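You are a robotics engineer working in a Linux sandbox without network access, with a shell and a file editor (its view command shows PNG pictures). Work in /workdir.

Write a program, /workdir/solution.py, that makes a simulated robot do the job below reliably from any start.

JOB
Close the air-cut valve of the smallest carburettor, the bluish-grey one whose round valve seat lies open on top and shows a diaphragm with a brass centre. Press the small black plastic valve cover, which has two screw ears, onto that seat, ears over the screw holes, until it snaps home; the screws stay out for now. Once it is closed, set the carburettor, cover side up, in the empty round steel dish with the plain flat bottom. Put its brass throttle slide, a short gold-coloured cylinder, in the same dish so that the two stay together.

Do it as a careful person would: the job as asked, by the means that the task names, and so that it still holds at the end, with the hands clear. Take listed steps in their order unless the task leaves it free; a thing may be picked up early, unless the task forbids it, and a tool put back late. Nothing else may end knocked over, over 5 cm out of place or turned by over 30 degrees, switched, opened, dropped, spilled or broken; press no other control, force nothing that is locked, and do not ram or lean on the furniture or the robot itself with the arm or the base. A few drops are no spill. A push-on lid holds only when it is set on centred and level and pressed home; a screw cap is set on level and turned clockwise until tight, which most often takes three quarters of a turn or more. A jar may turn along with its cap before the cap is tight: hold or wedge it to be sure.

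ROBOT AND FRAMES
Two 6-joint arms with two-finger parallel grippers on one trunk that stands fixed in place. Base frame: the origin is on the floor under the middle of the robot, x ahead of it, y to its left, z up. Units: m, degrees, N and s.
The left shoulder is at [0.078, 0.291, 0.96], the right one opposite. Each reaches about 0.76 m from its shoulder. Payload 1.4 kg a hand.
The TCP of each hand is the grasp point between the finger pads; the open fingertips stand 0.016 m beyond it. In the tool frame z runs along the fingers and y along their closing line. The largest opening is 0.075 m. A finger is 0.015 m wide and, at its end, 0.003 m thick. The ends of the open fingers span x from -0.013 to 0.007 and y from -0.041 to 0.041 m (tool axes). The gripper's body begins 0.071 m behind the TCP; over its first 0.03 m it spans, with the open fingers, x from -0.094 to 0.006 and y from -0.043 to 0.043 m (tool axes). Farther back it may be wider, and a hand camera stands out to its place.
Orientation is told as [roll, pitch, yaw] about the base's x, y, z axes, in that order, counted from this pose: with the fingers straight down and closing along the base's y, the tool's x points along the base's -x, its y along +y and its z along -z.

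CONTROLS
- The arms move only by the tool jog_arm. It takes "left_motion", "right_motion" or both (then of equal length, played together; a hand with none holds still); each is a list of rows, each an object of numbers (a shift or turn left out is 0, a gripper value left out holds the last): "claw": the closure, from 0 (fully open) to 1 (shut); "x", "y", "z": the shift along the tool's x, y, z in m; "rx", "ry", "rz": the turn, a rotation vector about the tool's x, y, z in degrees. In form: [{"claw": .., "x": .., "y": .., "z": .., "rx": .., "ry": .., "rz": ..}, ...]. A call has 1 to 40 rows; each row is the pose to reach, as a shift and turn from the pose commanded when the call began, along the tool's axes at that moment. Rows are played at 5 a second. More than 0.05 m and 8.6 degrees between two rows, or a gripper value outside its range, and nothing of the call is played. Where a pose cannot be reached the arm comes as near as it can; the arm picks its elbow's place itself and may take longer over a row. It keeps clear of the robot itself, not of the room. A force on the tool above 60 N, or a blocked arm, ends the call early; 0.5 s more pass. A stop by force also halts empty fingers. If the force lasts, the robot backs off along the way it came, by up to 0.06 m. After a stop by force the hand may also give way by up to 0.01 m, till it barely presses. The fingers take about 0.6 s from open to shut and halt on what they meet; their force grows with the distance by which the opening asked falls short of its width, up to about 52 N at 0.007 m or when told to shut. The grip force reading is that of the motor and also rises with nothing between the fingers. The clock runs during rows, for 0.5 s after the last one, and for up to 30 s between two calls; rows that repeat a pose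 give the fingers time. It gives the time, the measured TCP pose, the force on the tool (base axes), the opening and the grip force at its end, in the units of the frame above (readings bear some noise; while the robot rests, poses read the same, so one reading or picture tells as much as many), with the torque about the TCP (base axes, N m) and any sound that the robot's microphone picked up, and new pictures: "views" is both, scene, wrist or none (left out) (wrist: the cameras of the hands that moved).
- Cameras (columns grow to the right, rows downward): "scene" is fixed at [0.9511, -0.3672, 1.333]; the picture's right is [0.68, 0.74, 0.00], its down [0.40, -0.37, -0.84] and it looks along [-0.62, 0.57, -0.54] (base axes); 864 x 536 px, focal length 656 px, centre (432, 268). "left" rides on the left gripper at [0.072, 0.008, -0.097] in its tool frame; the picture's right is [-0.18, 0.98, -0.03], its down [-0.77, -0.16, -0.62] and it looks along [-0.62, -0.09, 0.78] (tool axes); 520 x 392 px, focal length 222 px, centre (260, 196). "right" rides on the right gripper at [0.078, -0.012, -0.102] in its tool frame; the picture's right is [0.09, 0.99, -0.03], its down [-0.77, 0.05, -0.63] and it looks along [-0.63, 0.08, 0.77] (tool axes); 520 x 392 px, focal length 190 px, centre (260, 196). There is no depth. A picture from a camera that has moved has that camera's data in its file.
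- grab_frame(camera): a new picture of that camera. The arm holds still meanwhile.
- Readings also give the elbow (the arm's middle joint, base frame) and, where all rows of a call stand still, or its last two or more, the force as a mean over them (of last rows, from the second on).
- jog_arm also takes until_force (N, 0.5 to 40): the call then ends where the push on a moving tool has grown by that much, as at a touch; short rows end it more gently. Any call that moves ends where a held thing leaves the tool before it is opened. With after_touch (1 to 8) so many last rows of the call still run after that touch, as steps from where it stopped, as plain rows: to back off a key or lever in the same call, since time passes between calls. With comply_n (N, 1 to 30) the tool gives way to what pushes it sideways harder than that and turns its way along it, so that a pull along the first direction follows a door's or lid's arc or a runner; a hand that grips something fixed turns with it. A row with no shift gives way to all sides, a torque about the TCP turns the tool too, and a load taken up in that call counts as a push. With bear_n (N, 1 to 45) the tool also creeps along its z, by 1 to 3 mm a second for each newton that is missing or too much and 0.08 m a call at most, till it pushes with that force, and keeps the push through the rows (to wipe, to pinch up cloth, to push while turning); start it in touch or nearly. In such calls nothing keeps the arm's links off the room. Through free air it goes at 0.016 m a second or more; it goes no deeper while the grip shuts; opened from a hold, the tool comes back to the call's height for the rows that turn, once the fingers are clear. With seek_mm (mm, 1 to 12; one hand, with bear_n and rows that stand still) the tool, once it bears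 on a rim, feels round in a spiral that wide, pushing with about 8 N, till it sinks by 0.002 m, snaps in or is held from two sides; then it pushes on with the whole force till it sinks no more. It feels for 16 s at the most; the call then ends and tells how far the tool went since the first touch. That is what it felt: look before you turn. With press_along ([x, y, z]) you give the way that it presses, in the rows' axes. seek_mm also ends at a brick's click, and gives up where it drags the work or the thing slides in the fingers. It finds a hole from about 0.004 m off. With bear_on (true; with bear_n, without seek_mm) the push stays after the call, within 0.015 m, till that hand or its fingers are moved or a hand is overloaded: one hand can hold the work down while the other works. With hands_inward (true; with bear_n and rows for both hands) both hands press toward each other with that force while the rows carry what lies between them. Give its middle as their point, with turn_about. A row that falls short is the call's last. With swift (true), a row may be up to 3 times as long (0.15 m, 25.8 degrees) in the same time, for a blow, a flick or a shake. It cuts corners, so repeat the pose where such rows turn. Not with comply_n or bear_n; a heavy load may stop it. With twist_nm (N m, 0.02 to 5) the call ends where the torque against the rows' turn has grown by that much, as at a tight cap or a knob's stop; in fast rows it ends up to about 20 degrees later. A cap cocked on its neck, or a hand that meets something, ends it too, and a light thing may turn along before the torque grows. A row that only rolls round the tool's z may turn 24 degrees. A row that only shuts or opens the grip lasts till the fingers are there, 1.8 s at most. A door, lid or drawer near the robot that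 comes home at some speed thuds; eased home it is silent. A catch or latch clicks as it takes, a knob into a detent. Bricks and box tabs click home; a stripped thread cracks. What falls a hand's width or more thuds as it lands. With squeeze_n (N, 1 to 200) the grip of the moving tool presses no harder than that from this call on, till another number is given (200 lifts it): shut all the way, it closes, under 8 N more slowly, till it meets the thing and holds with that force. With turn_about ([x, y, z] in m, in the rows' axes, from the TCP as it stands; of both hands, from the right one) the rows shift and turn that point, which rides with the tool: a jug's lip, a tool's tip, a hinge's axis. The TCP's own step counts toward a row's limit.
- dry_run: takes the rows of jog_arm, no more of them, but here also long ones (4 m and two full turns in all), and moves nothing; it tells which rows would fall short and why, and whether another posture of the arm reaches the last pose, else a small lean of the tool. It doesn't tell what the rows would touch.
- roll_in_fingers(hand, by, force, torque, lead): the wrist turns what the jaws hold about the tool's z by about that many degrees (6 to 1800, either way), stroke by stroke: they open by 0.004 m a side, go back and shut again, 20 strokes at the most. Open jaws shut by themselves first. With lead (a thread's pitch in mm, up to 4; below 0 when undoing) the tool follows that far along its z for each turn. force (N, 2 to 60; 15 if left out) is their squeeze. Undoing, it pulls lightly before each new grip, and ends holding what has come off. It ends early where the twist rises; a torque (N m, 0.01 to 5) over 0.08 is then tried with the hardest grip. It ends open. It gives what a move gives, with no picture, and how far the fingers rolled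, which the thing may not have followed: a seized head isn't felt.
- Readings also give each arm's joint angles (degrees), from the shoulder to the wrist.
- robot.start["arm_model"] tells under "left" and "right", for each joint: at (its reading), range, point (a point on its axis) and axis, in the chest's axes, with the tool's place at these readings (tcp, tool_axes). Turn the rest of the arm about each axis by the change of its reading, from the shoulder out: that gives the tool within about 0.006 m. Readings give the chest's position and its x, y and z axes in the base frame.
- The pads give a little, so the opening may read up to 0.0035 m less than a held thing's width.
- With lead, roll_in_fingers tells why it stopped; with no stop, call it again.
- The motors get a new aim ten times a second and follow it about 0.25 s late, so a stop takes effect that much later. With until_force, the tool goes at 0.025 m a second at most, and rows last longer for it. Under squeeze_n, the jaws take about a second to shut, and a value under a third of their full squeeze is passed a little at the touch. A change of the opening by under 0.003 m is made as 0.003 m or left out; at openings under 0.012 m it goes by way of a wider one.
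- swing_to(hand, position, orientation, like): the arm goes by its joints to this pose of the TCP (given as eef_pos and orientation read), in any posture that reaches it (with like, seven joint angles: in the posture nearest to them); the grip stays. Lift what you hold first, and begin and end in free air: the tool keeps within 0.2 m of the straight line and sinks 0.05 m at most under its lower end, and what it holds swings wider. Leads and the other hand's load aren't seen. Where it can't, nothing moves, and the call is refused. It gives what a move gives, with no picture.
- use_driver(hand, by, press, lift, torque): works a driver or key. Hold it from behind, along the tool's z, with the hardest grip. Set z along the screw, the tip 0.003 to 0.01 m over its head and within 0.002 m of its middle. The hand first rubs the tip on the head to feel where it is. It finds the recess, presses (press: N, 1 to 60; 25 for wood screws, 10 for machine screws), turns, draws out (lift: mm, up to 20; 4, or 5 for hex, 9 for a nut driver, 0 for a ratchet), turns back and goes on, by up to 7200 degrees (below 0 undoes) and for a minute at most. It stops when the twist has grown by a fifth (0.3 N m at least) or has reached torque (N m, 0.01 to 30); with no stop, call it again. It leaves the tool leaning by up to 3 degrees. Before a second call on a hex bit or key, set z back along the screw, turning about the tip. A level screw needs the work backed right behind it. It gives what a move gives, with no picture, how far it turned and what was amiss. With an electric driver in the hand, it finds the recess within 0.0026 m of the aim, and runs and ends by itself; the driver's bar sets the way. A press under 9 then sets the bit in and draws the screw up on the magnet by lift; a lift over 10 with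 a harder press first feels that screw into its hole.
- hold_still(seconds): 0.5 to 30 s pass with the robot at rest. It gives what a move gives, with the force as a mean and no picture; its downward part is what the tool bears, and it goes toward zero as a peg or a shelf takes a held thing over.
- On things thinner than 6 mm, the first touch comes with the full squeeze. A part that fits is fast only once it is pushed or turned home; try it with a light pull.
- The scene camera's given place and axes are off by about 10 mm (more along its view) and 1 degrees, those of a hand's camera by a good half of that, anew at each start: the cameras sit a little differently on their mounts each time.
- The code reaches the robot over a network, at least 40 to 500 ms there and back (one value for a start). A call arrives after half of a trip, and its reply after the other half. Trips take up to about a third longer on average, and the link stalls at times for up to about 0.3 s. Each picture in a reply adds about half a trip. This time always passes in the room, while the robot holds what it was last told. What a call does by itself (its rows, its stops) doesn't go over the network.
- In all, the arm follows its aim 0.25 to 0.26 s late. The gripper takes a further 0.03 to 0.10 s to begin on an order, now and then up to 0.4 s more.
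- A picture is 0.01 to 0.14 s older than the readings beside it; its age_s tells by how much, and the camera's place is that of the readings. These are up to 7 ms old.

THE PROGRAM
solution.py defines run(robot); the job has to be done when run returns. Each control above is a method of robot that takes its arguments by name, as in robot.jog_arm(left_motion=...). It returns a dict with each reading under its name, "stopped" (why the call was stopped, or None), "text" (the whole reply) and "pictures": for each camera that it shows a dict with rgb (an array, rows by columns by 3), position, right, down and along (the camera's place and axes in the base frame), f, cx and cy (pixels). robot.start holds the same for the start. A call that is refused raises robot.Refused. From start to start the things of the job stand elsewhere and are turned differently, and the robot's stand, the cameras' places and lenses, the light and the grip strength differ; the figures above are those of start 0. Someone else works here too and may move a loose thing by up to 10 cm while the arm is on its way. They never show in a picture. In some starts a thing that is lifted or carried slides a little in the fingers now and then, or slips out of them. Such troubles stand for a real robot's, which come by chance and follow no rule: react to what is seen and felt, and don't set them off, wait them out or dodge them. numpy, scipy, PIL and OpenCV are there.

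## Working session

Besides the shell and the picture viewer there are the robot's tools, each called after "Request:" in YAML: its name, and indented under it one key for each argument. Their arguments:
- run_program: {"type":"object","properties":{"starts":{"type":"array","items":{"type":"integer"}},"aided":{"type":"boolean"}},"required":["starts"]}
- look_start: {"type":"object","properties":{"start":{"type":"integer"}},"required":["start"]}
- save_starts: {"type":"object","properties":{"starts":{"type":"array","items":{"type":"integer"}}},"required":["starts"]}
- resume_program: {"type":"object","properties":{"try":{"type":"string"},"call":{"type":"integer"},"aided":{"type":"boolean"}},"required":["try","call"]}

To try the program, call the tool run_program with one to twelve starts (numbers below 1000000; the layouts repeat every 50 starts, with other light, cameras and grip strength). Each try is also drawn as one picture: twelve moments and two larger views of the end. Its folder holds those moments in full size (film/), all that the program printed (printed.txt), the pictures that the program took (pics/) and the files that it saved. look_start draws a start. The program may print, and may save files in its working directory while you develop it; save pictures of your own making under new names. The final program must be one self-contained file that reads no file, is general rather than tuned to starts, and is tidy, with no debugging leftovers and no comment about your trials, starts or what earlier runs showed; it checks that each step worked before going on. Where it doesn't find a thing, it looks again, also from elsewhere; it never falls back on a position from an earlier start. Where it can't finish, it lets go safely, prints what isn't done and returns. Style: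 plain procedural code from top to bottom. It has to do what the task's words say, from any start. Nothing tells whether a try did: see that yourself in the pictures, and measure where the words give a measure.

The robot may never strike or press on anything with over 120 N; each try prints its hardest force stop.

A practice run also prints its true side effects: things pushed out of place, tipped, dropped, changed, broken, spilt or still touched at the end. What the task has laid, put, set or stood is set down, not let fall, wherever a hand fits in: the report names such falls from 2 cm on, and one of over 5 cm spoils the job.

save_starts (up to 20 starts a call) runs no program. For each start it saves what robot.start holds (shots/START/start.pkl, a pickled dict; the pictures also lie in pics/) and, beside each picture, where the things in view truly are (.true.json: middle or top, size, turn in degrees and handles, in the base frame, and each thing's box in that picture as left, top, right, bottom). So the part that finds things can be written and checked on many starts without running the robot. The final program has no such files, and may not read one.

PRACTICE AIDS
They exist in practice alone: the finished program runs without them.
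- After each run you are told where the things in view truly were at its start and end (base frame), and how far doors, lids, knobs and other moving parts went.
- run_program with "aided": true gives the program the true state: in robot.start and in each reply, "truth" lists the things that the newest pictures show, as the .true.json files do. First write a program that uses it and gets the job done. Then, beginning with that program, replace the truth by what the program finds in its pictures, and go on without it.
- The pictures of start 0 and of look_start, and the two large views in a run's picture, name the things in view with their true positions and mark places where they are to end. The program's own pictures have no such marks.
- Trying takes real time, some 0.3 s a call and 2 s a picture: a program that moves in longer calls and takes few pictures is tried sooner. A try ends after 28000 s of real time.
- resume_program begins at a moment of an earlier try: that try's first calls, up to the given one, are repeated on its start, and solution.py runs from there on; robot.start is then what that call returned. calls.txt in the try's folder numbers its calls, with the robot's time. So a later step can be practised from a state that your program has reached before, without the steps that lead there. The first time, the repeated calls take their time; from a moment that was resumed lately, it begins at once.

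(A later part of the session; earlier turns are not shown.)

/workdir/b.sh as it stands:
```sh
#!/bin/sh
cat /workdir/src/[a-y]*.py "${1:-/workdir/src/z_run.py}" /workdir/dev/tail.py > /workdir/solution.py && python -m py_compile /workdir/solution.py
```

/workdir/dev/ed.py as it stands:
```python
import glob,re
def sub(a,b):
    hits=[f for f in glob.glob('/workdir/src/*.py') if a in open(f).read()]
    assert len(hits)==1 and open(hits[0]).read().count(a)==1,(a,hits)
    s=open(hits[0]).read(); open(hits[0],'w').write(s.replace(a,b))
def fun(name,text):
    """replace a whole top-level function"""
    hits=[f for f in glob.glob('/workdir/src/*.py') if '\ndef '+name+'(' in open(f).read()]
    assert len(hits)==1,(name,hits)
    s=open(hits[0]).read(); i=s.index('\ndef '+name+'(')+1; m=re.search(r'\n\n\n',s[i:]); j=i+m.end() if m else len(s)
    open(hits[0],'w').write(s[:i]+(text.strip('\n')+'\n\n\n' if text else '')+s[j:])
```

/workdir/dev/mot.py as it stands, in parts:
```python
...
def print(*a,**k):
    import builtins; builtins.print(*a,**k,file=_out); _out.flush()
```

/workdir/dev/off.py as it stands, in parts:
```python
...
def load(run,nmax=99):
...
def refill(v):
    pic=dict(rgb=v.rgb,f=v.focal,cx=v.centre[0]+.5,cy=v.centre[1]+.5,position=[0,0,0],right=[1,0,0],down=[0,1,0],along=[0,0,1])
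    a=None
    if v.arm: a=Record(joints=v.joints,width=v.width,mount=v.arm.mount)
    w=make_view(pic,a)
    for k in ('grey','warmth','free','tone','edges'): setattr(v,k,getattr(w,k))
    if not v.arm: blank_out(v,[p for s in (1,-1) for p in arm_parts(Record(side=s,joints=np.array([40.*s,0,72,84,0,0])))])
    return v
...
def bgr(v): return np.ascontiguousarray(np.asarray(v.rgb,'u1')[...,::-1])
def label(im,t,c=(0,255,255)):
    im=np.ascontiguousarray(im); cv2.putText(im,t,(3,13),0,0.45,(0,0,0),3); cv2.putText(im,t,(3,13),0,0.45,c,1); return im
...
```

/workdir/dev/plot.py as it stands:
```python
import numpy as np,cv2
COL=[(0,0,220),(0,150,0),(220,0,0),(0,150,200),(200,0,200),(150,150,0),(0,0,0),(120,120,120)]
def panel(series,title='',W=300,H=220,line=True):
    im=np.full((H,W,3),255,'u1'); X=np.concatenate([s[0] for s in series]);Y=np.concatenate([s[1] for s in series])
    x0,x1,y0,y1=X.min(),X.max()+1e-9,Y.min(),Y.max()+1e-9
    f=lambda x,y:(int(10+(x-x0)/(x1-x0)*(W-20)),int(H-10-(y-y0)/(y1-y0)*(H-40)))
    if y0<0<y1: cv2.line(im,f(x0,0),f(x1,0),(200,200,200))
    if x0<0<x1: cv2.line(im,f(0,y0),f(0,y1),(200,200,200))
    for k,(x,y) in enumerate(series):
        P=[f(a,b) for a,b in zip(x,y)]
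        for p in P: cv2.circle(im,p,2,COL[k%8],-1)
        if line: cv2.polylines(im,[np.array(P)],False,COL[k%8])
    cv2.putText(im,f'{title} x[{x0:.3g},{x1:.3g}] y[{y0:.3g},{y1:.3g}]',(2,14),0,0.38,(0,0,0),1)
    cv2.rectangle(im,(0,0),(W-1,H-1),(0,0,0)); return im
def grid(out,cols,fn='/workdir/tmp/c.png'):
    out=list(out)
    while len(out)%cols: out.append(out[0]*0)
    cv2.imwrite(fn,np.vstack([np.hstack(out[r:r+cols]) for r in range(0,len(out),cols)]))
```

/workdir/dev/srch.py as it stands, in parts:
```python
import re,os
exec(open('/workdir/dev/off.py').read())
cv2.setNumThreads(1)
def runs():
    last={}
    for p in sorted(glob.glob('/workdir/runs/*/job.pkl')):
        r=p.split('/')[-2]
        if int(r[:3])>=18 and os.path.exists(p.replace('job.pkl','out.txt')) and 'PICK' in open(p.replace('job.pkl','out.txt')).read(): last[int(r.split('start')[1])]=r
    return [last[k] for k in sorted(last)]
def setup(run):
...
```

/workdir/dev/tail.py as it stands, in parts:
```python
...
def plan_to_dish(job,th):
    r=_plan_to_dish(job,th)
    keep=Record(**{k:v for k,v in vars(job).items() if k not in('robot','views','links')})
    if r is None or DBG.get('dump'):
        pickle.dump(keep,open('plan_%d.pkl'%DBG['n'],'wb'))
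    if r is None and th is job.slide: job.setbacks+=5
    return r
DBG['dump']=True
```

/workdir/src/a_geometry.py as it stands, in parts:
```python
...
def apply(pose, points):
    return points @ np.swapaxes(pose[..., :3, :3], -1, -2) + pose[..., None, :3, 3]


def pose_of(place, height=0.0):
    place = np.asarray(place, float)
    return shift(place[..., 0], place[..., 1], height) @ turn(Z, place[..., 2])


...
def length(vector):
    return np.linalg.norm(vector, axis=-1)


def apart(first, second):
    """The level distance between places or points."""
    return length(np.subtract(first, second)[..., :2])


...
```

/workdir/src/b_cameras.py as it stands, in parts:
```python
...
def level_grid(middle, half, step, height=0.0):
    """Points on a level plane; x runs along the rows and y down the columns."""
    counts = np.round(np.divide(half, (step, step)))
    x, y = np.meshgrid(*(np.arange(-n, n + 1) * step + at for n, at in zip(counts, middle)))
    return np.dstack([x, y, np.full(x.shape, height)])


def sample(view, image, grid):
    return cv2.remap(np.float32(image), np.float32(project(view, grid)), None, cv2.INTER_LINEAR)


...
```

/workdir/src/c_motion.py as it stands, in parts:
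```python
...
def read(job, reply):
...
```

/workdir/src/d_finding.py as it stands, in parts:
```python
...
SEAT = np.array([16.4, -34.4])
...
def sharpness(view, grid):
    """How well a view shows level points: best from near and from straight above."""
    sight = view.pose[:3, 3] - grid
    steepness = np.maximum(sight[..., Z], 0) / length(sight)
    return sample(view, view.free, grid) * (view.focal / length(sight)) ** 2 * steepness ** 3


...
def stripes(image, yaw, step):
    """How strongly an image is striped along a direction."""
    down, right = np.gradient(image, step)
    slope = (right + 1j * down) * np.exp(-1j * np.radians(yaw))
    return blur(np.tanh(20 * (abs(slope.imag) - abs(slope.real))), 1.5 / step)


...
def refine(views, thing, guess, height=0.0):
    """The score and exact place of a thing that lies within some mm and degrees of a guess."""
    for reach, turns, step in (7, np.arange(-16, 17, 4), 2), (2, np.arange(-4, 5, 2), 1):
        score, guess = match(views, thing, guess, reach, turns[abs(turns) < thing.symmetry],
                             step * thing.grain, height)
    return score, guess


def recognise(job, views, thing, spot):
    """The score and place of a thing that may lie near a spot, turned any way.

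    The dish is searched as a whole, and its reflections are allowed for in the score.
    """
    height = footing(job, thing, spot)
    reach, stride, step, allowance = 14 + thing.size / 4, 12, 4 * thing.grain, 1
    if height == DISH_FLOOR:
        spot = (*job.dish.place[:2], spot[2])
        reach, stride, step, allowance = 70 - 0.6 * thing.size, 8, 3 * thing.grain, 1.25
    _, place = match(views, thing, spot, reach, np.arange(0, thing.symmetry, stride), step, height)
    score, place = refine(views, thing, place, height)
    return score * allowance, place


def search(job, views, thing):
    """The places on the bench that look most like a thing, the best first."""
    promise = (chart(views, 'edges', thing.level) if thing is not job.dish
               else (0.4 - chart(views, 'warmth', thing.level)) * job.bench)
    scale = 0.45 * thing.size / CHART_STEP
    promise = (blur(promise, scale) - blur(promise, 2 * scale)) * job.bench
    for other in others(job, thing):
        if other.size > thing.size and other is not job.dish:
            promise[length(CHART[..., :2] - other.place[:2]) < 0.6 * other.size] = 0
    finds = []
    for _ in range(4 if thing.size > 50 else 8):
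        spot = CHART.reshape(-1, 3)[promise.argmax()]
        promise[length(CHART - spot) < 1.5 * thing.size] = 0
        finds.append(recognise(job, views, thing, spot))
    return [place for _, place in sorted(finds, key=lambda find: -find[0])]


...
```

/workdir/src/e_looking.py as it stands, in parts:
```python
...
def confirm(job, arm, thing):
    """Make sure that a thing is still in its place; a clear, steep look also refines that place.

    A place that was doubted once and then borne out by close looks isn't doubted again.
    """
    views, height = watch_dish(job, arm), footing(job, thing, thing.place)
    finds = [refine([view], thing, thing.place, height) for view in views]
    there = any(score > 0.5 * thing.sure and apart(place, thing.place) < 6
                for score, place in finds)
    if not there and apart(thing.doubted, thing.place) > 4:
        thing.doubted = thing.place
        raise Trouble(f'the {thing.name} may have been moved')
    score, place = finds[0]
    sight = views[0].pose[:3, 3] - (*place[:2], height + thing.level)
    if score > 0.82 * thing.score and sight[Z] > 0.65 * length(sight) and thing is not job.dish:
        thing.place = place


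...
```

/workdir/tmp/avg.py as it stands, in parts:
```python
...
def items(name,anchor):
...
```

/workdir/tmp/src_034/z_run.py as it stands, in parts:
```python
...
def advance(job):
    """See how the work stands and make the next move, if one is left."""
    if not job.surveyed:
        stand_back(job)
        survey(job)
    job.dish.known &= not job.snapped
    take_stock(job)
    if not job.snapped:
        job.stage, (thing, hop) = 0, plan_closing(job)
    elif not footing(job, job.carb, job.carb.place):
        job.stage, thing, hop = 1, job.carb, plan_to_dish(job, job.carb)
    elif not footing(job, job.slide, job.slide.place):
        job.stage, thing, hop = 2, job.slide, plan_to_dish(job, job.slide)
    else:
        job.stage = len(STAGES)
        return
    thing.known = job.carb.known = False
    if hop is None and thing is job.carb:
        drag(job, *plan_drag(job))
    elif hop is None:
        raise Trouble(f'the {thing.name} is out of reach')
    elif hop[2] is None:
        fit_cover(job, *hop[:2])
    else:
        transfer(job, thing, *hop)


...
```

```bash
cd /workdir && cat > tmp/e1.py <<'EOF'
import sys; sys.path.insert(0,'/workdir/dev')
from ed import *
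sub('''def recognise(job, views, thing, spot):
''','''def slide_credit(views, place):
    """How far a striped patch passes for the slide: it has to be brass and to stop at both ends."""
    grid = level_grid((0, 0), (42, 9), 0.8, 8.5)
    along, grid = grid[0, :, X], apply(pose_of(place), grid)
    weights = [sharpness(view, grid) + 1e-6 for view in views]
    warmth = np.average([sample(view, view.warmth, grid) for view in views], (0, 1), weights)
    striped = np.average([stripes(sample(view, view.grey, grid), 0, 0.8) for view in views],
                         (0, 1), weights)
    beyond = max(striped[along < -26].mean(), striped[along > 26].mean())
    return (np.interp(warmth[abs(along) < 15].mean(), (0.08, 0.18), (0.6, 1))
            * np.interp(beyond, (0.17, 0.37), (1, 0.6)))


def recognise(job, views, thing, spot):
''')
sub('''    score, place = refine(views, thing, place, height)
    return score * allowance, place
''','''    score, place = refine(views, thing, place, height)
    if thing is job.slide and not height:
        allowance = slide_credit(views, place)
    return score * allowance, place
''')
sub('''    for _ in range(4 if thing.size > 50 else 8):
''','''    for _ in range(4 if thing.size > 50 else 12):
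''')
sub('''    return [place for _, place in sorted(finds, key=lambda find: -find[0])]
''','''    places = []
    for _, place in sorted(finds, key=lambda find: -find[0]):
        if all(apart(place, better) > thing.size for better in places):
            places.append(place)
    return places
''')
sub('''    elif hop is None:
        raise Trouble''','''    elif hop is None:
        thing.place, job.overview = None, []
        raise Trouble''')
EOF
python tmp/e1.py; cat > tmp/v5.py <<'EOF'
exec(open('/workdir/dev/srch.py').read())
for run in runs()[int(sys.argv[1])::2]:
    job=setup(run)
    line=run.split('start')[1]+':'
    for th in job.things:
        if th.size<50:
            got=[]; _r=recognise
            def recognise(*a):
                r=_r(*a); got.append(r); return r
            search(job,job.overview,th); recognise=_r
            t=job.true[th.name]
            tr,i=max([(s,i) for i,(s,p) in enumerate(got) if apart(p,t)<12],default=(0,-1))
            fs=max([s for s,p in got if apart(p,t)>th.size+5])
            line+=' #%d %d/%d'%(i,100*tr,100*fs)+'!'*int(fs>tr)
        th.place=job.true[th.name]
    for n,name,sc,pl in job.ins:
        if name=='slide':
            V=[v for v in job.all if v.n<=n][-2:]; s,p=recognise(job,V,job.slide,pl); line+=' %s%d'%('T' if apart(pl,job.slide.place)<12 else 'F',100*s)
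    print(line,end=' | ',flush=True)
EOF
(python tmp/v5.py 0 > tmp/v1_0.txt 2>&1 & python tmp/v5.py 1 > tmp/v1_1.txt 2>&1; wait); cat tmp/v1_0.txt tmp/v1_1.txt
```

```text
0: #0 81/62 #1 68/35 T59 F17 F25 | 2: #0 89/55 #2 68/38 T75 | 4: #0 91/71 #1 36/40! F16 F21 F16 T71 | 6: #0 81/51 #3 57/36 T75 | 8: #0 90/58 #2 57/41 T64 | 10: #0 90/64 #0 62/40 T72 | 12: #0 88/55 #3 52/47 T60 | 14: #0 90/65 #1 57/45 T66 | 16: #0 90/63 #1 63/40 T68 | 18: #0 87/66 #1 53/32 T65 | 20: #0 85/51 #0 70/36 T75 | 22: #0 87/57 #1 54/37 F30 T59 F27 | 24: #0 87/50 #2 62/37 T71 | 26: #0 88/65 #3 43/32 F16 T60 | 28: #0 89/61 #1 59/42 T66 | 30: #0 84/50 #0 58/31 T65 | 32: #0 90/56 #2 58/31 T73 | 34: #0 90/58 #1 67/34 T74 | 36: #0 82/47 #0 69/37 T71 | 38: #0 88/61 #1 58/43 T65 | 41: #0 84/54 #1 51/38 F33 F34 T65 | 78: #0 89/63 #1 58/41 T70 | 89: #0 88/59 #3 60/34 T73 | 1: #0 89/60 #0 63/32 T69 | 3: #0 90/59 #1 63/38 T72 | 5: #0 86/61 #1 64/36 T70 | 7: #0 88/51 #1 59/39 T68 | 9: #0 84/68 #1 54/41 T67 | 11: #0 88/63 #2 54/53 T74 | 13: #0 85/61 #0 64/40 T73 | 15: #0 91/68 #10 48/34 T65 | 17: #0 89/55 #1 70/42 T73 | 19: #0 82/62 #0 67/46 T72 | 21: #0 84/48 #1 56/44 T70 | 23: #0 87/62 #1 68/46 T68 | 25: #0 85/64 #4 61/38 T65 | 27: #0 88/70 #0 69/29 T75 | 29: #0 89/55 #2 62/31 T71 | 31: #0 89/56 #1 62/36 T67 | 33: #0 92/64 #0 73/39 T71 | 35: #0 89/61 #1 71/45 T71 | 37: #0 87/65 #1 59/44 T70 | 39: #0 91/55 #1 68/34 T68 | 63: #0 88/63 #0 61/40 T68 | 87: #0 90/60 #1 61/41 T72 | 137: #0 89/63 #0 62/39 T75 | 
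```

```bash
cd /workdir && grep -h "confirm slide" runs/0{2[3-9],3*}_*/out.txt | awk '{gsub(/[()]/,""); d=sqrt($5*$5+$6*$6); if($4>0.5) printf "%.2f:%.0f/%.0f ", $4,d,$7}'; echo; for s in 40 42 43 44; do ls runs/035_start$s/film | tail -3 | tr '\n' ' '; done; python - <<'EOF'
import cv2,numpy as np,glob
ims=[]
for s in (40,42,43,44):
    im=cv2.imread(f'/workdir/runs/035_start{s}/film.png')[600:,:640]; ims.append(im)
cv2.imwrite('/workdir/tmp/a.png',np.vstack([np.hstack(ims[:2]),np.hstack(ims[2:])]))
EOF
```

```text
0.65:3/-3 0.53:3/12 0.57:2/5 0.63:1/-0 0.69:1/1 0.62:3/-0 0.52:3/-5 0.55:2/6 0.72:0/0 0.56:4/-17 0.67:2/-2 0.67:1/-1 0.73:1/-0 0.54:3/17 0.61:3/0 0.67:1/0 0.51:6/12 0.59:4/-14 0.64:2/8 0.65:1/1 0.55:7/4 0.64:1/5 0.71:1/4 0.70:1/2 0.67:2/-3 0.63:4/-4 0.60:3/0 0.58:2/1 0.69:0/-4 0.65:1/-0 0.68:0/3 0.59:2/-7 0.63:1/-6 0.71:6/3 0.57:6/15 
09_778s.png 10_881s.png 11_979s.png 09_667s.png 10_769s.png 11_872s.png 09_892s.png 10_1000s.png 11_1088s.png 09_729s.png 10_813s.png 11_913s.png 
```

View /workdir/tmp/a.png

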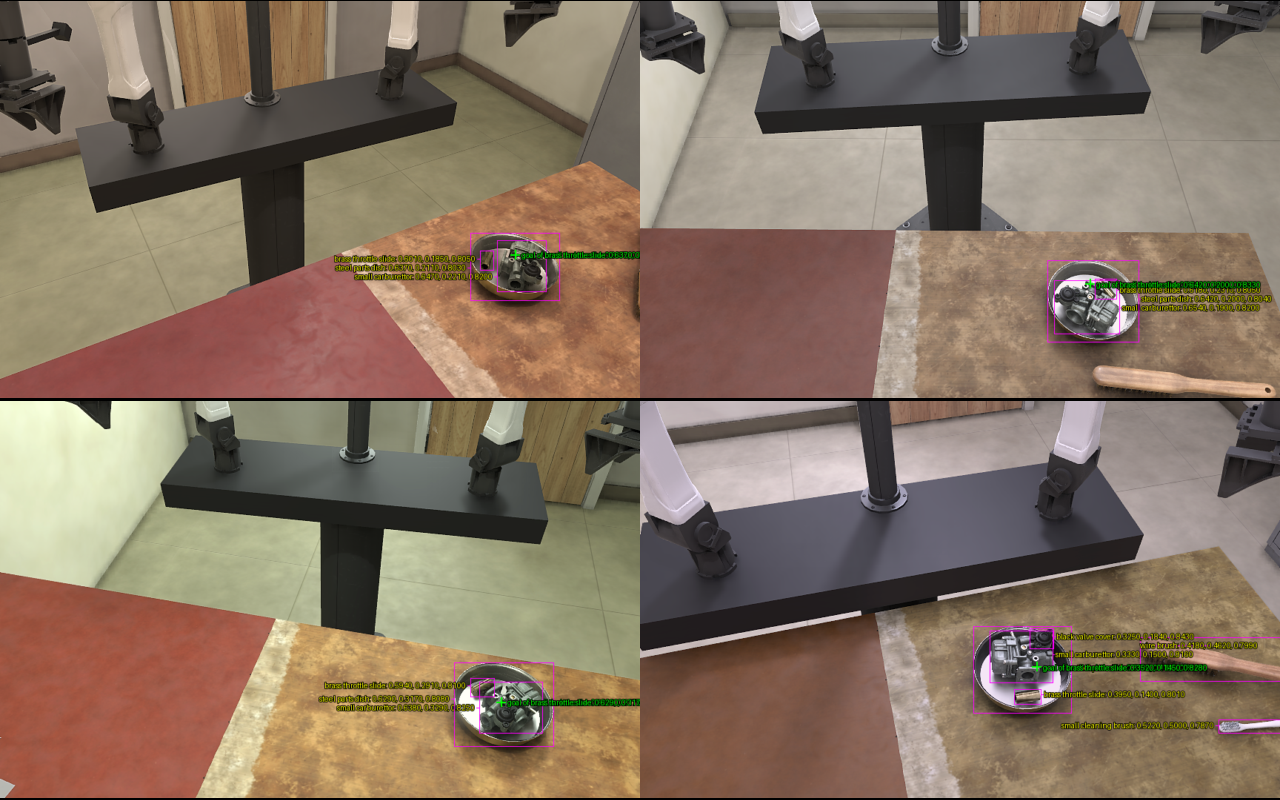

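```bash
cd /workdir && python - <<'EOF'
import sys; sys.path.insert(0,'/workdir/dev')
from ed import *
sub("""    if score > 0.82 * thing.score and sight[Z] > 0.65 * length(sight) and thing is not job.dish:
""","""    clear = score > max(0.82 * thing.score, 0.6) and sight[Z] > 0.65 * length(sight)
    if clear and thing is not job.dish:
""")
EOF
sed -i "s/^DBG\['dump'\]=True//; s/^    if r is None and th is job.slide: job.setbacks+=5//" dev/tail.py; ./b.sh
cat > dev/sum.py <<'EOF'
import sys,glob,re
for p in sorted(glob.glob('/workdir/runs/%s_*/out.txt'%sys.argv[1])):
    t=open(p).read(); s=p.split('start')[1].split('/')[0]
    picks=''.join({'ettor':'C','cover':'v','slide':'s'}[k] for k in re.findall(r'PICK (\w+)',t))
    lo={}
    for k,v in re.findall(r'inspect (\w+\*?) (-?[\d.]+)',t): lo.setdefault(k,[]).append(float(v))
    pr=[l for l in t.split('\n') if re.search(r'press (1.5|4|8) ',l) and abs(float(l.split('(')[1].split()[0]))<6]
    sn=next((l for l in pr if 'True' in l),'')
    print(s,picks,'drag%d'%t.count('DRAG'),'ov%d'%t.count('overview'),'min',' '.join('%s%.2f'%(k[0]+k[-1],min(v)) for k,v in lo.items()),'hand',re.findall(r'in hand ([\d.]+)',t),'np%d'%len(pr),sn[sn.find('press'):sn.find('bend')],re.findall(r'TROUBLE (.*)',t),set(re.findall(r"heard: ([^']*)",t))-{'snap'} or '',re.findall(r'cpu.*',t)[0])
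EOF
```

```text
(no output)
```

Request:
run_program:
  starts: [91,104,211,315,426,522]

```text
start 91: the program ran to its end; ended at 1555 s after 488 calls; force stops 0; side effects: none; picture: runs/037_start91/film.png
truly, at the start (base frame, m): small carburettor middle [0.709, -0.046, 0.806], turned -167.0 degrees; steel parts dish middle [0.596, 0.149, 0.804], turned -138.0 degrees; brass throttle slide middle [0.491, -0.062, 0.791], turned 79.0 degrees
truly, at the end (base frame, m): small carburettor middle [0.609, 0.154, 0.82], turned 19.0 degrees; steel parts dish middle [0.596, 0.149, 0.804], turned -138.0 degrees; brass throttle slide middle [0.554, 0.132, 0.806], turned -70.0 degrees
Setback: the valve cover didn't snap home
Done

start 104: the program ran to its end; ended at 684 s after 202 calls; force stops 0; side effects: none; picture: runs/037_start104/film.png
truly, at the start (base frame, m): small carburettor middle [0.411, -0.316, 0.801], turned -107.0 degrees; steel parts dish middle [0.462, -0.088, 0.799], turned 103.0 degrees; brass throttle slide middle [0.332, -0.218, 0.786], turned -13.0 degrees; valve diaphragm middle [0.376, -0.322, 0.822]; black valve cover middle [0.261, -0.383, 0.782], turned -118.0 degrees; paper offcut middle [0.562, -0.447, 0.796], its own corners [[0.561, -0.386, 0.788], [0.524, -0.481, 0.779], [0.553, -0.486, 0.794], [0.614, -0.432, 0.819]], 100% lying open; clutch pulley middle [0.639, -0.446, 0.798], turned -128.0 degrees
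truly, at the end (base frame, m): small carburettor middle [0.461, -0.101, 0.815], turned -99.0 degrees; steel parts dish middle [0.462, -0.088, 0.799], turned 103.0 degrees; brass throttle slide middle [0.448, -0.052, 0.8], turned 20.0 degrees; paper offcut middle [0.562, -0.447, 0.796], its own corners [[0.561, -0.386, 0.788], [0.524, -0.481, 0.779], [0.553, -0.486, 0.794], [0.614, -0.432, 0.819]], 100% lying open; long paper towel middle [0.246, -0.79, 0.779], its own corners [[0.219, -0.672, 0.778], [0.148, -0.741, 0.778], [0.299, -0.874, 0.78], [0.303, -0.755, 0.78]], 100% lying open; flat paper towel middle [0.316, -0.779, 0.778], its own corners [[0.316, -0.656, 0.778], [0.179, -0.783, 0.778], [0.321, -0.883, 0.787], [0.445, -0.79, 0.778]], 100% lying open; black valve cover middle [0.428, -0.113, 0.842], turned -100.0 degrees; crumpled tissue middle [0.342, -0.802, 0.787]
Done

start 211: the program ran to its end; ended at 671 s after 218 calls; force stops 0; side effects: none; picture: runs/037_start211/film.png
truly, at the start (base frame, m): small carburettor middle [0.374, -0.031, 0.803], turned -171.0 degrees; steel parts dish middle [0.484, 0.142, 0.8], turned -99.0 degrees; brass throttle slide middle [0.3, 0.119, 0.788], turned 119.0 degrees; valve diaphragm middle [0.353, -0.002, 0.824]; black valve cover middle [0.424, -0.14, 0.783], turned -110.0 degrees; wire brush middle [0.586, 0.419, 0.799], turned -83.0 degrees; long paper towel middle [0.643, -0.482, 0.781], its own corners [[0.554, -0.401, 0.779], [0.535, -0.499, 0.779], [0.735, -0.521, 0.781], [0.67, -0.421, 0.782]], 100% lying open
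truly, at the end (base frame, m): small carburettor middle [0.472, 0.151, 0.817], turned 140.0 degrees; steel parts dish middle [0.484, 0.142, 0.8], turned -99.0 degrees; brass throttle slide middle [0.505, 0.114, 0.801], turned 36.0 degrees; black valve cover middle [0.479, 0.185, 0.844], turned 139.0 degrees; valve diaphragm middle [0.479, 0.186, 0.838]; wire brush middle [0.586, 0.419, 0.799], turned -83.0 degrees
Done

start 315: the program ran to its end; ended at 1088 s after 347 calls; force stops 0; side effects: none; picture: runs/037_start315/film.png
truly, at the start (base frame, m): small carburettor middle [0.695, -0.142, 0.805], turned -1.0 degrees; steel parts dish middle [0.591, 0.175, 0.802], turned -171.0 degrees; brass throttle slide middle [0.583, -0.101, 0.79], turned -94.0 degrees
truly, at the end (base frame, m): small carburettor middle [0.604, 0.183, 0.819], turned 20.0 degrees; steel parts dish middle [0.591, 0.175, 0.802], turned -171.0 degrees; brass throttle slide middle [0.549, 0.162, 0.804], turned 111.0 degrees
truly, parts that move: parts scale tare button slides from 0 (shut) to 2 (open) mm: -0 at the start, -0 to -0 on the way, -0 at the end
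Setback: the throttle slide may have been moved
Done

start 426: the program ran to its end; ended at 984 s after 306 calls; force stops 0; side effects: none; picture: runs/037_start426/film.png
truly, at the start (base frame, m): small carburettor middle [0.43, -0.023, 0.8], turned 54.0 degrees; steel parts dish middle [0.471, 0.17, 0.797], turned 114.0 degrees; brass throttle slide middle [0.212, 0.089, 0.785], turned -93.0 degrees; valve diaphragm middle [0.465, -0.029, 0.821]; long paper towel middle [0.563, -0.472, 0.778], its own corners [[0.478, -0.386, 0.777], [0.454, -0.483, 0.777], [0.652, -0.516, 0.779], [0.593, -0.413, 0.779]], 100% lying open; wire brush middle [0.501, 0.429, 0.796], turned -88.0 degrees; creased paper towel middle [0.562, -0.536, 0.778], its own corners [[0.509, -0.474, 0.777], [0.52, -0.588, 0.777], [0.637, -0.596, 0.777], [0.636, -0.514, 0.777]], 100% lying open; black valve cover middle [0.378, -0.128, 0.781], turned -105.0 degrees; flat paper towel middle [0.617, -0.427, 0.777], its own corners [[0.552, -0.322, 0.777], [0.502, -0.502, 0.777], [0.676, -0.512, 0.785], [0.732, -0.368, 0.777]], 100% lying open; crumpled tissue middle [0.651, -0.433, 0.785]
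truly, at the end (base frame, m): small carburettor middle [0.487, 0.174, 0.814], turned 0.0 degrees; steel parts dish middle [0.471, 0.17, 0.797], turned 114.0 degrees; brass throttle slide middle [0.438, 0.139, 0.799], turned 129.0 degrees; wire brush middle [0.501, 0.429, 0.796], turned -88.0 degrees; long paper towel middle [0.563, -0.472, 0.778], its own corners [[0.478, -0.386, 0.777], [0.454, -0.483, 0.777], [0.652, -0.516, 0.779], [0.593, -0.413, 0.779]], 100% lying open; creased paper towel middle [0.562, -0.536, 0.778], its own corners [[0.509, -0.474, 0.777], [0.52, -0.588, 0.777], [0.637, -0.596, 0.777], [0.636, -0.514, 0.777]], 100% lying open
truly, parts that move: parts scale tare button slides from 0 (shut) to 2 (open) mm: -0 at the start, -0 to -0 on the way, -0 at the end; choke lever turns from 0 (shut) to 50 (open) degrees: 0 at the start, 0 to 0 on the way, 0 at the end
Done

start 522: the program ran to its end; ended at 883 s after 262 calls; force stops 0; side effects: none; picture: runs/037_start522/film.png
truly, at the start (base frame, m): small carburettor middle [0.433, 0.065, 0.794], turned 30.0 degrees; steel parts dish middle [0.326, 0.241, 0.791], turned 43.0 degrees; brass throttle slide middle [0.191, 0.078, 0.779], turned -88.0 degrees; valve diaphragm middle [0.463, 0.045, 0.815]; wire brush middle [0.48, 0.522, 0.791], turned -61.0 degrees; long paper towel middle [0.626, -0.415, 0.772], its own corners [[0.531, -0.341, 0.771], [0.52, -0.44, 0.771], [0.721, -0.446, 0.773], [0.648, -0.352, 0.773]], 100% lying open; black valve cover middle [0.395, -0.088, 0.775], turned -87.0 degrees; creased paper towel middle [0.634, -0.478, 0.772], its own corners [[0.573, -0.424, 0.771], [0.6, -0.535, 0.771], [0.716, -0.527, 0.771], [0.704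, -0.447, 0.772]], 100% lying open; paper offcut middle [0.643, 0.058, 0.787], its own corners [[0.618, 0.113, 0.781], [0.621, 0.012, 0.771], [0.65, 0.018, 0.785], [0.684, 0.092, 0.811]], 100% lying open; flat paper towel middle [0.673, -0.363, 0.771], its own corners [[0.595, -0.268, 0.771], [0.57, -0.452, 0.771], [0.744, -0.439, 0.779], [0.78, -0.289, 0.771]], 100% lying open; white wrapping paper middle [0.71, 0.183, 0.789], its own corners [[0.639, 0.249, 0.771], [0.622, 0.122, 0.778], [0.76, 0.103, 0.808], [0.784, 0.262, 0.775]], 100% lying open; small cleaning brush middle [0.601, 0.516, 0.779], turned -93.0 degrees
truly, at the end (base frame, m): small carburettor middle [0.328, 0.227, 0.808], turned -80.0 degrees; steel parts dish middle [0.326, 0.241, 0.791], turned 43.0 degrees; brass throttle slide middle [0.329, 0.278, 0.793], turned -6.0 degrees; black valve cover middle [0.301, 0.206, 0.835], turned -81.0 degrees; valve diaphragm middle [0.301, 0.206, 0.829]; wire brush middle [0.48, 0.522, 0.791], turned -61.0 degrees
truly, parts that move: spray bottle trigger turns from 0 (shut) to 20 (open) degrees: -0 at the start, -0 to -0 on the way, -0 at the end
Setback: the throttle slide may have been moved
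Done
```

```bash
cd /workdir && python dev/sum.py 037
```

```text
104 vCs drag0 ov1 min dh0.64 er0.76 cr0.91 se0.69 e*0.76 hand ['0.63'] np2 press 1.5 (-0.1 0.3 -0.1 0.1 0.1 -0.0)  []  cpu 138 sim 683 MB 478
211 vCs drag0 ov1 min dh0.60 er0.75 cr0.90 se0.79 e*0.75 hand ['0.67'] np2 press 1.5 (-0.3 -0.1 0.5 0.2 -0.1 -0.0)  []  cpu 149 sim 671 MB 507
315 CvvCsss drag0 ov1 min dh0.63 er0.71 cr0.89 se0.64 e*0.70 hand ['0.68'] np2 press 1.5 (0.3 -0.1 -0.7 -0.1 -0.1 -0.0)  ['pick the throttle slide may have been moved']  cpu 229 sim 1087 MB 624
426 CvCs drag0 ov2 min dh0.63 er0.72 cr0.92 se0.27 e*0.71 hand ['0.66'] np5 press 1.5 (-0.4 0.3 -0.1 0.1 -0.1 3.5)  []  cpu 232 sim 983 MB 619
522 CvCss drag0 ov1 min dh0.65 er0.68 cr0.91 se0.33 e*0.76 hand ['0.68'] np2 press 1.5 (-0.7 0.3 -0.3 -0.0 -0.1 0.1)  ['pick the throttle slide may have been moved']  cpu 206 sim 882 MB 580
91 CCCvvvvCss drag2 ov1 min dh0.61 er0.67 cr0.91 se0.66 e*0.73 hand ['0.68', '0.64', '0.64'] np22 press 4 (-1.3 -0.7 -0.0 -0.2 0.2 0.3)  ["press_cover the valve cover didn't snap home"] {'pop'} cpu 307 sim 1555 MB 674
```

```bash
cd /workdir && sed -n '/PICK cover/,/PICK slide/p' runs/037_start91/out.txt | cut -c1-140 | head -90; echo; sed -n '1,/PICK/p' runs/037_start426/out.txt; sed -n '/PICK cover/,/PICK ettor/p' runs/037_start426/out.txt | cut -c1-140; grep -n "slide" runs/037_start522/out.txt | cut -c1-140
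```

```text
168 PICK cover right w25 h116 l46
174  confirm cover 0.84 (-0.3 0.1 -0.2) 0.90 (0.6 0.4 -0.1) D 0.09/154 0.74/1 jump (0.1 -0.3 0.8) n138
179   press 2.3 (428.9 -330.5 -59.3 -6.3 2.3 -45.7) bend52 False
180  held (0.5 -1.0 -1.3 -0.5 -0.2 -0.2) w24.1 bend52
186  set_down (488.0 88.0 -55.4) z0 from z10 load0.0 w23.8
189  let_go w23.8 (-2.5 -0.2 0.6 0.4 0.1 0.5)
198 inspect ettor 0.67 (507 295 -31) moved 0.2
202 inspect cover 0.92 (485 89 -54) moved 2.8
202 PICK cover left w24 h-64 l0
206  confirm cover 0.91 (0.2 -0.1 0.4) 0.76 (0.1 -0.3 -0.6) D 0.53/2 0.70/1 jump (-0.4 -0.2 -0.3) n254
213  held (-0.1 -0.1 0.2 -0.1 0.4 -0.1) w23.9 bend49
218  in hand 0.68 (-0.2 -0.5 -0.0 0.0 -0.0 -0.0) w23.9
221  confirm ettor 0.68 (-0.1 -0.1 0.1) 0.63 (1.2 -0.5 -3.3) D 0.56/1 0.74/1 jump (-0.0 -0.6 0.9) n200
226   press 1.5 (-1.2 -0.2 1.0 -0.1 0.1 0.2) bend57 False
227    >> jog_arm None ['heard: snap']
227   press 4 (-1.3 -0.7 -0.0 -0.2 0.2 0.3) bend57 True
228  let_go w23.9 
229    >> jog_arm None ['heard: pop']
235 inspect ettor* 0.73 (507 293 -38) moved 2.0
235 PICK cover left w24 h116 l10
239  confirm cover 0.73 (-0.6 -1.1 -0.6) 0.73 (0.1 -1.9 0.9) D 0.38/2 0.74/1 jump (-0.0 -0.0 0.5) n318
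248  held (0.2 -0.6 -2.5 -0.1 0.3 -0.1) w26.3 bend61
253  in hand 0.64 (-0.3 -1.7 0.0 -0.0 -0.0 0.0) w23.9
256  confirm ettor 0.74 (-0.8 2.5 2.1) 0.66 (-2.0 2.8 5.1) D 0.34/0 0.74/1 jump (-0.3 0.4 0.8) n361
261   press 1.5 (0.2 0.4 1.9 0.1 -0.2 0.2) bend59 False
262   press 4 (0.4 0.0 1.5 0.0 -0.3 0.1) bend59 False
263   press 8 (0.6 -0.4 0.5 -0.1 -0.2 0.1) bend59 False
265   press 1.5 (0.1 0.7 2.0 0.3 -0.1 3.5) bend59 False
266   press 4 (0.3 0.4 1.6 0.2 -0.1 3.6) bend59 False
267   press 8 (0.8 -0.4 0.7 -0.1 -0.2 3.6) bend59 False
274   press 1.5 (0.9 0.3 2.2 0.1 -0.2 -3.6) bend59 False
275   press 4 (1.0 0.3 1.7 0.1 -0.3 -3.7) bend59 False
276   press 8 (1.0 0.0 0.9 0.0 -0.3 -3.6) bend59 False
282   press 1.5 (2.9 0.2 2.0 -0.1 -0.3 -0.1) bend58 False
283   press 4 (2.8 0.1 1.6 -0.1 -0.3 -0.1) bend58 False
284   press 8 (3.1 0.0 0.9 -0.2 -0.3 0.0) bend58 False
289   press 1.5 (-0.1 1.7 2.0 -0.1 -0.1 -0.2) bend59 False
290   press 4 (-0.2 1.8 1.7 -0.2 0.0 -0.2) bend58 False
291   press 8 (-0.3 1.3 1.1 -0.2 -0.1 -0.3) bend59 False
298   press 1.5 (0.0 -0.6 2.2 0.2 -0.0 0.1) bend59 False
299   press 4 (-0.1 -0.9 1.8 0.4 -0.4 0.1) bend60 False
300   press 8 (-0.3 -0.9 1.4 0.3 -0.3 0.1) bend60 False
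301 !! TROUBLE press_cover the valve cover didn't snap home
305  set_down (484.0 192.0 135.4) z0 from z29 load0.0 w23.9
308  let_go w23.9 (-0.5 1.1 2.8 0.2 0.1 -0.5)
318 inspect dish 0.66 (594 142 0) moved 1.1
322 inspect ettor 0.77 (506 297 -34) moved 1.2
326 inspect cover 0.92 (481 190 137) moved 2.8
330 inspect slide 0.68 (488 -68 80) moved 1.0
330 PICK cover left w24 h116 l0
334  confirm cover 0.90 (0.0 0.1 0.0) 0.52 (-0.5 -0.0 -3.3) D 0.56/1 0.72/0 jump (-0.1 -1.0 -0.6) n118
343  held (-0.0 -0.0 0.3 -0.1 0.1 0.2) w23.8 bend67
349  in hand 0.64 (-0.8 -0.6 -0.0 0.0 0.0 -0.0) w23.8
352  confirm ettor 0.72 (-0.2 -0.4 0.0) 0.66 (-1.1 -0.1 2.3) D 0.39/1 0.74/0 jump (-0.2 0.6 0.9) n409
355    >> jog_arm None ['heard: snap']
355   press 1.5 (0.5 -0.2 0.3 -0.1 -0.2 -0.1) bend57 True
356   press 4 (0.6 -0.2 -0.2 -0.1 -0.2 -0.0) bend57 True
357  let_go w23.8 
364 inspect dish 0.66 (594 141 0) moved 0.7
368 inspect ettor* 0.79 (507 297 -34) moved 1.2
368 PICK ettor left w34 h0 l37
372  confirm ettor 0.64 (0.0 0.5 0.5) 0.71 (-0.4 -0.0 1.1) D 0.41/7 0.74/1 jump (0.4 0.1 -0.0) n147
379  held (0.4 -0.2 -0.4 -0.0 0.2 -0.3) w33.7 bend103
387  confirm dish 0.57 (0.5 0.6 0.0) 0.63 (1.0 0.2 0.0) D 0.57/0 0.62/1 jump (-0.5 -0.3 -0.6) n259
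387  set_down (606.5 148.6 20.0) z14 from z61 load3.5 w33.7
394   press 3 (148.8 -31.2 -33.8 -0.0 0.3 55.4) bend59 True
395  let_go w34.0 (-1.0 -0.2 -0.9 0.1 -0.0 -0.3)
402 inspect dish 0.61 (595 143 0) moved 2.1
406 inspect ettor* 0.78 (606 147 20) moved 0.6
406 PICK slide right w16 h0 l24

57 overview
87 inspect dish 0.74 (468 172 0) moved 0.6
91 inspect ettor 0.72 (426 -21 54) moved 0.2
95 inspect cover 0.92 (372 -124 -104) moved 0.3
99 inspect slide 0.32 (374 -134 5) moved 1.2
103 inspect slide 0.27 (648 -55 -155) moved 8.8
107 inspect slide 0.36 (703 -14 -40) moved 15.6
107 overview
144 inspect slide 0.62 (209 90 86) moved 0.5
144 PICK ettor right w34 h0 l37
179 PICK cover right w24 h116 l0
183  confirm cover 0.91 (-0.2 0.0 -0.1) 0.25 (7.4 -6.7 4.7) D 0.61/0 0.57/1 jump (-0.8 0.2 -0.4) n369
189  held (0.3 -0.5 -0.2 -0.1 -0.3 -0.0) w24.2 bend82
195  in hand 0.66 (-0.2 -0.4 -0.0 0.0 -0.0 -0.0) w24.2
198  confirm ettor 0.61 (1.4 0.6 -2.2) 0.11 (9.0 -9.0 3.9) D 0.57/0 0.38/1 jump (-0.4 -0.7 -0.3) n280
208   press 1.5 (0.3 0.6 -1.1 0.0 0.0 0.1) bend59 False
209   press 4 (-0.0 0.8 -1.5 0.1 0.2 -0.0) bend59 False
210   press 8 (-0.5 0.8 -2.2 0.3 0.0 0.0) bend60 False
218    >> jog_arm None ['heard: snap']
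218   press 1.5 (-0.4 0.3 -0.1 0.1 -0.1 3.5) bend61 True
219   press 4 (-0.9 0.0 -0.9 0.2 -0.2 3.6) bend61 True
220  let_go w24.2 
227 inspect dish 0.71 (468 172 0) moved 0.3
231 inspect ettor* 0.72 (410 -21 16) moved 3.2
231 PICK ettor left w34 h0 l45
5:95 inspect slide 0.59 (189 80 92) moved 0.8
6:101 inspect slide 0.42 (725 629 120) moved 2.5
7:105 inspect slide 0.33 (379 -85 66) moved 18.3
35:208 PICK slide left w36 h-90 l0
36:212  confirm slide 0.09 (9.1 -9.1 7.0) 0.22 (7.2 8.3 12.0) D 0.46/2 0.63/0 jump (-0.1 0.4 0.1) n321
37:212 !! TROUBLE pick the throttle slide may have been moved
40:227 inspect slide 0.57 (190 79 94) moved 0.8
41:227 PICK slide left w36 h-90 l0
42:231  confirm slide 0.13 (9.1 -2.2 10.1) 0.22 (9.1 4.9 10.5) D 0.45/2 0.64/1 jump (-0.1 0.3 -0.0) n360
49:259 inspect slide 1.03 (328 279 173) moved 1.3
```

```bash
cd /workdir && cat > tmp/w1.py <<'EOF'
exec(open('/workdir/dev/off.py').read())
run=sys.argv[1]; h=sys.argv[2]; a,b=map(int,sys.argv[3:5])
job,allv,log=pickle.load(open(f'/workdir/runs/{run}/job.pkl','rb'))
for i in range(a,b+1):
    n,k,o=log[i]
    if h+'_eef_pos' not in o: continue
    r=k.get(h+'_motion',[{}])
    print(i,len(r),np.array([r[-1].get(c,0)*(1000 if len(c)==1 else 1) for c in ('x','y','z','rx','ry','rz')]),np.multiply(o[h+'_eef_pos'],1000),o[h+'_orientation'],o[h+'_wrist_force'],o[h+'_gripper_width'],[l for l in o['text'].split('\n') if 'heard' in l])
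ims=[]
for v in allv:
    if v.arm and a-30<v.n<b+35: 
        v=refill(v); g=level_grid(np.array(sys.argv[5:7],float),70,0.4,46); ims.append(label(np.uint8(sample(v,bgr(v),g))[::-1],str(v.n)))
ims=[i for i in ims if i.mean()>30]
while len(ims)%4: ims.append(ims[0]*0)
cv2.imwrite('/workdir/tmp/a.png',np.vstack([np.hstack(ims[i:i+4]) for i in range(0,len(ims),4)]))
EOF
python tmp/w1.py 037_start91 left 224 231 505 290
```

```text
224 4 [-5.29  3.03 -7.75 -0.98 -0.24  1.1 ] [511.9 259.2 850.6] [-1.3, 2.0, -103.8] [3.2, 0.2, 1.1] 0.0238 []
225 4 [ 1.19 -1.84  0.25  0.22 -0.07 -0.71] [511.3 259.9 850.6] [-1.4, 1.9, -103.4] [1.2, 0.5, -0.6] 0.0238 []
226 8 [-1.91 -2.83 18.6   1.42 -0.32  0.03] [510.3 259.9 847. ] [-1.6, 2.0, -103.4] [-1.7, 0.3, 3.8] 0.0238 []
227 4 [-2.12 -3.44  8.52  1.16 -0.64  0.05] [510.  259.2 845.9] [-1.7, 1.9, -103.3] [-0.6, 1.2, 5.6] 0.0239 ['heard: snap']
228 4 [  1.88   1.81 -17.58  -1.59   0.21  -0.47] [510.1 260.3 846.6] [-1.6, 1.9, -103.1] [-2.5, 0.4, -0.1] 0.0239 []
229 1 [0 0 0 0 0 0] [510.  259.7 846.3] [-1.6, 1.6, -103.1] [0.4, -0.6, 0.7] 0.0339 ['heard: pop']
230 10 [  1.16   2.87 -27.4   -1.45  -0.04  -0.11] [508.9 259.5 861.6] [-1.8, 1.5, -103.0] [0.5, -0.1, -1.8] 0.0339 []
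231 11 [  3.51  -2.69 -57.83   0.56  -0.01   0.01] [508.4 260.4 922.4] [-1.8, 1.4, -102.9] [-1.8, 0.0, -1.7] 0.0339 []
```

View /workdir/tmp/a.png

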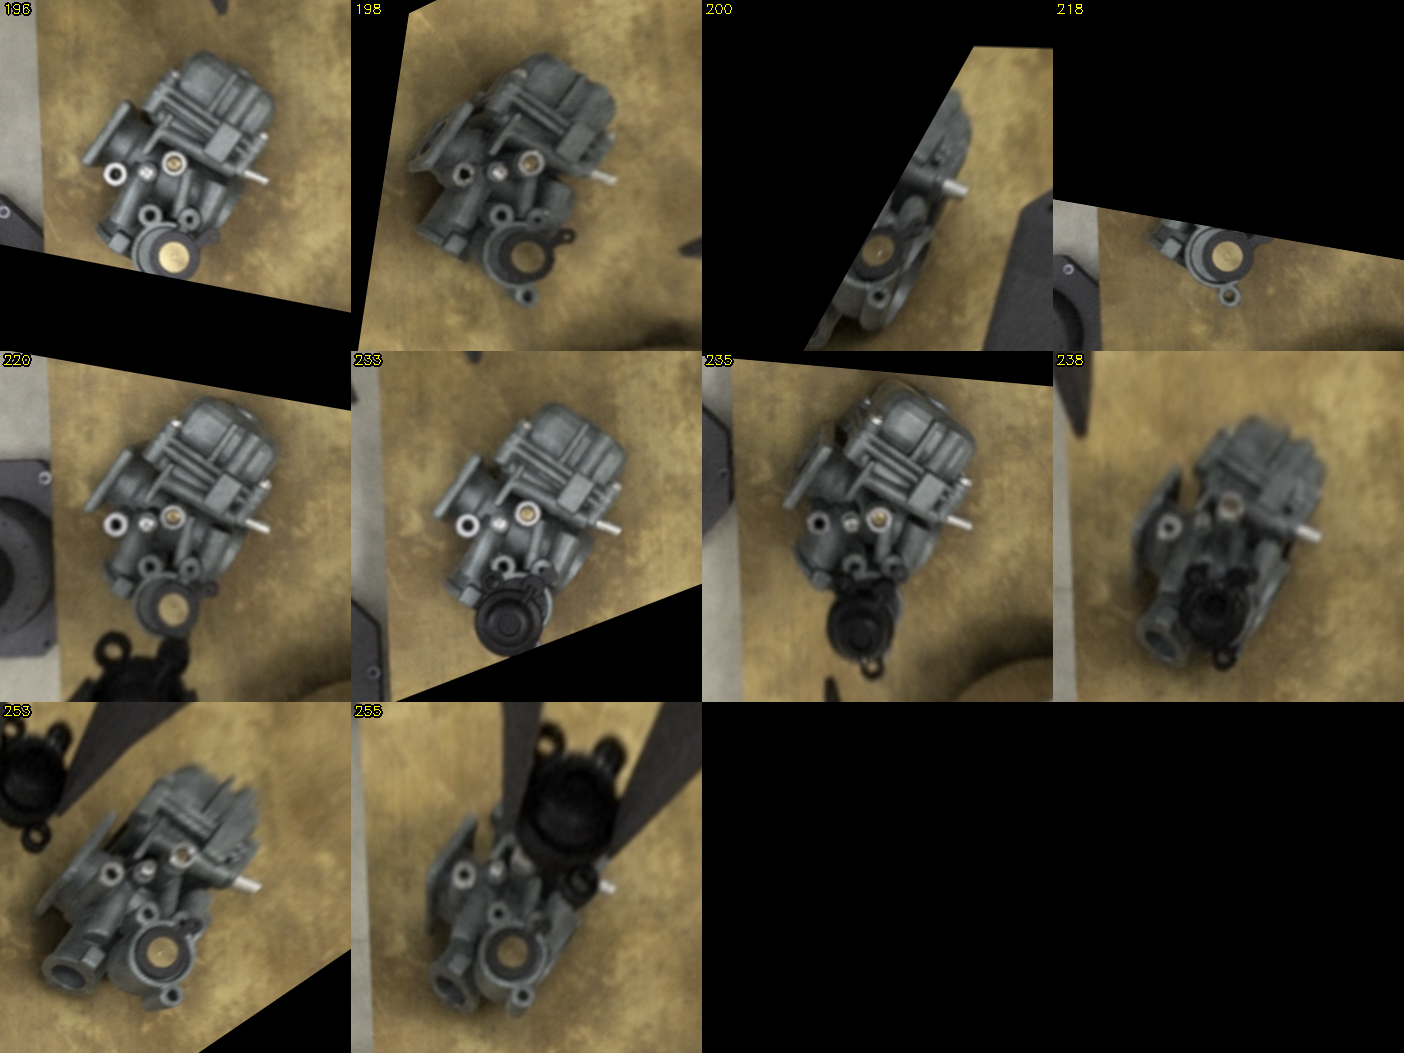

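```bash
cd /workdir && sed -n '1,/PICK cover/p' runs/037_start91/out.txt | cut -c1-140; cat > tmp/w2.py <<'EOF'
exec(open('/workdir/dev/off.py').read())
import re
rows=[]
for run in sys.argv[1:]:
    job,allv,log=pickle.load(open(f'/workdir/runs/{run}/job.pkl','rb'))
    ims=[]
    for n,sc,p in re.findall(r'(\d+) inspect ettor ([\d.]+) \(([^)]*)\)',open(f'/workdir/runs/{run}/out.txt').read())[:4]:
        p=np.array(p.split(),float)
        for v in [v for v in allv if v.n<=int(n)][-2:]:
            g=apply(pose_of(p),level_grid(SEAT+(-5,8),36,0.4,46)); ims.append(label(np.uint8(sample(v,bgr(v),g))[::-1],'%s %d %s'%(run.split('start')[1],v.n,sc)))
    while len(ims)<8: ims.append(ims[0]*0)
    rows.append(np.hstack(ims))
cv2.imwrite('/workdir/tmp/a.png',np.vstack(rows))
EOF
python tmp/w2.py 037_start91 036_start41; grep -l DRAG runs/*/out.txt | cut -d/ -f2 | tr '\n' ' '
```

```text
55 overview
83 inspect dish 0.67 (594 143 0) moved 1.2
89 inspect ettor 0.79 (707 -53 -167) moved 0.2
93 inspect cover 0.91 (677 -253 -104) moved 0.5
97 inspect slide 0.73 (489 -68 77) moved 1.1
97 DRAG to (672.7 -101.3 -170.0)
97 PICK ettor right w33 h-165 l58
101  confirm ettor 0.51 (2.2 1.9 6.3) 0.77 (1.2 0.7 1.0) D 0.39/4 0.75/1 jump (-0.5 0.6 -0.6) n302
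106  held (0.2 0.0 -0.1 -0.1 0.2 0.0) w25.8 bend40
108  let_go w25.8 
115 inspect ettor 0.73 (678 -90 -157) moved 5.0
115 DRAG to (627.0 -82.6 -132.0)
115 PICK ettor right w33 h175 l45
119  confirm ettor 0.64 (0.6 0.0 -0.1) 0.72 (0.9 0.9 2.2) D 0.45/0 0.75/1 jump (0.1 -0.4 -0.6) n392
126  held (-0.7 -0.0 0.7 0.0 0.3 0.2) w34.4 bend40
129  let_go w34.4 
136 inspect ettor 0.79 (626 -81 -134) moved 3.5
136 PICK ettor left w66 h90 l52
142  confirm ettor 0.60 (1.3 -0.7 1.0) 0.73 (0.2 0.2 0.2) D 0.02/47 0.68/1 jump (-0.5 -1.0 0.7) n114
149  held (-0.2 -0.1 -1.0 -0.0 0.3 0.3) w64.3 bend33
155  set_down (508.0 296.0 -32.1) z0 from z38 load3.4 w64.3
160   press 3 (-195.4 -322.1 -48.6 -1.0 0.7 103.3) bend89 False
161  let_go w64.5 (-4.2 0.4 -1.8 0.1 1.4 -0.2)
168 inspect ettor 0.71 (507 295 -31) moved 0.6
168 PICK cover right w25 h116 l46
022_start0 022_start17 022_start18 022_start3 022_start36 024_start37 036_start41 037_start91 
```

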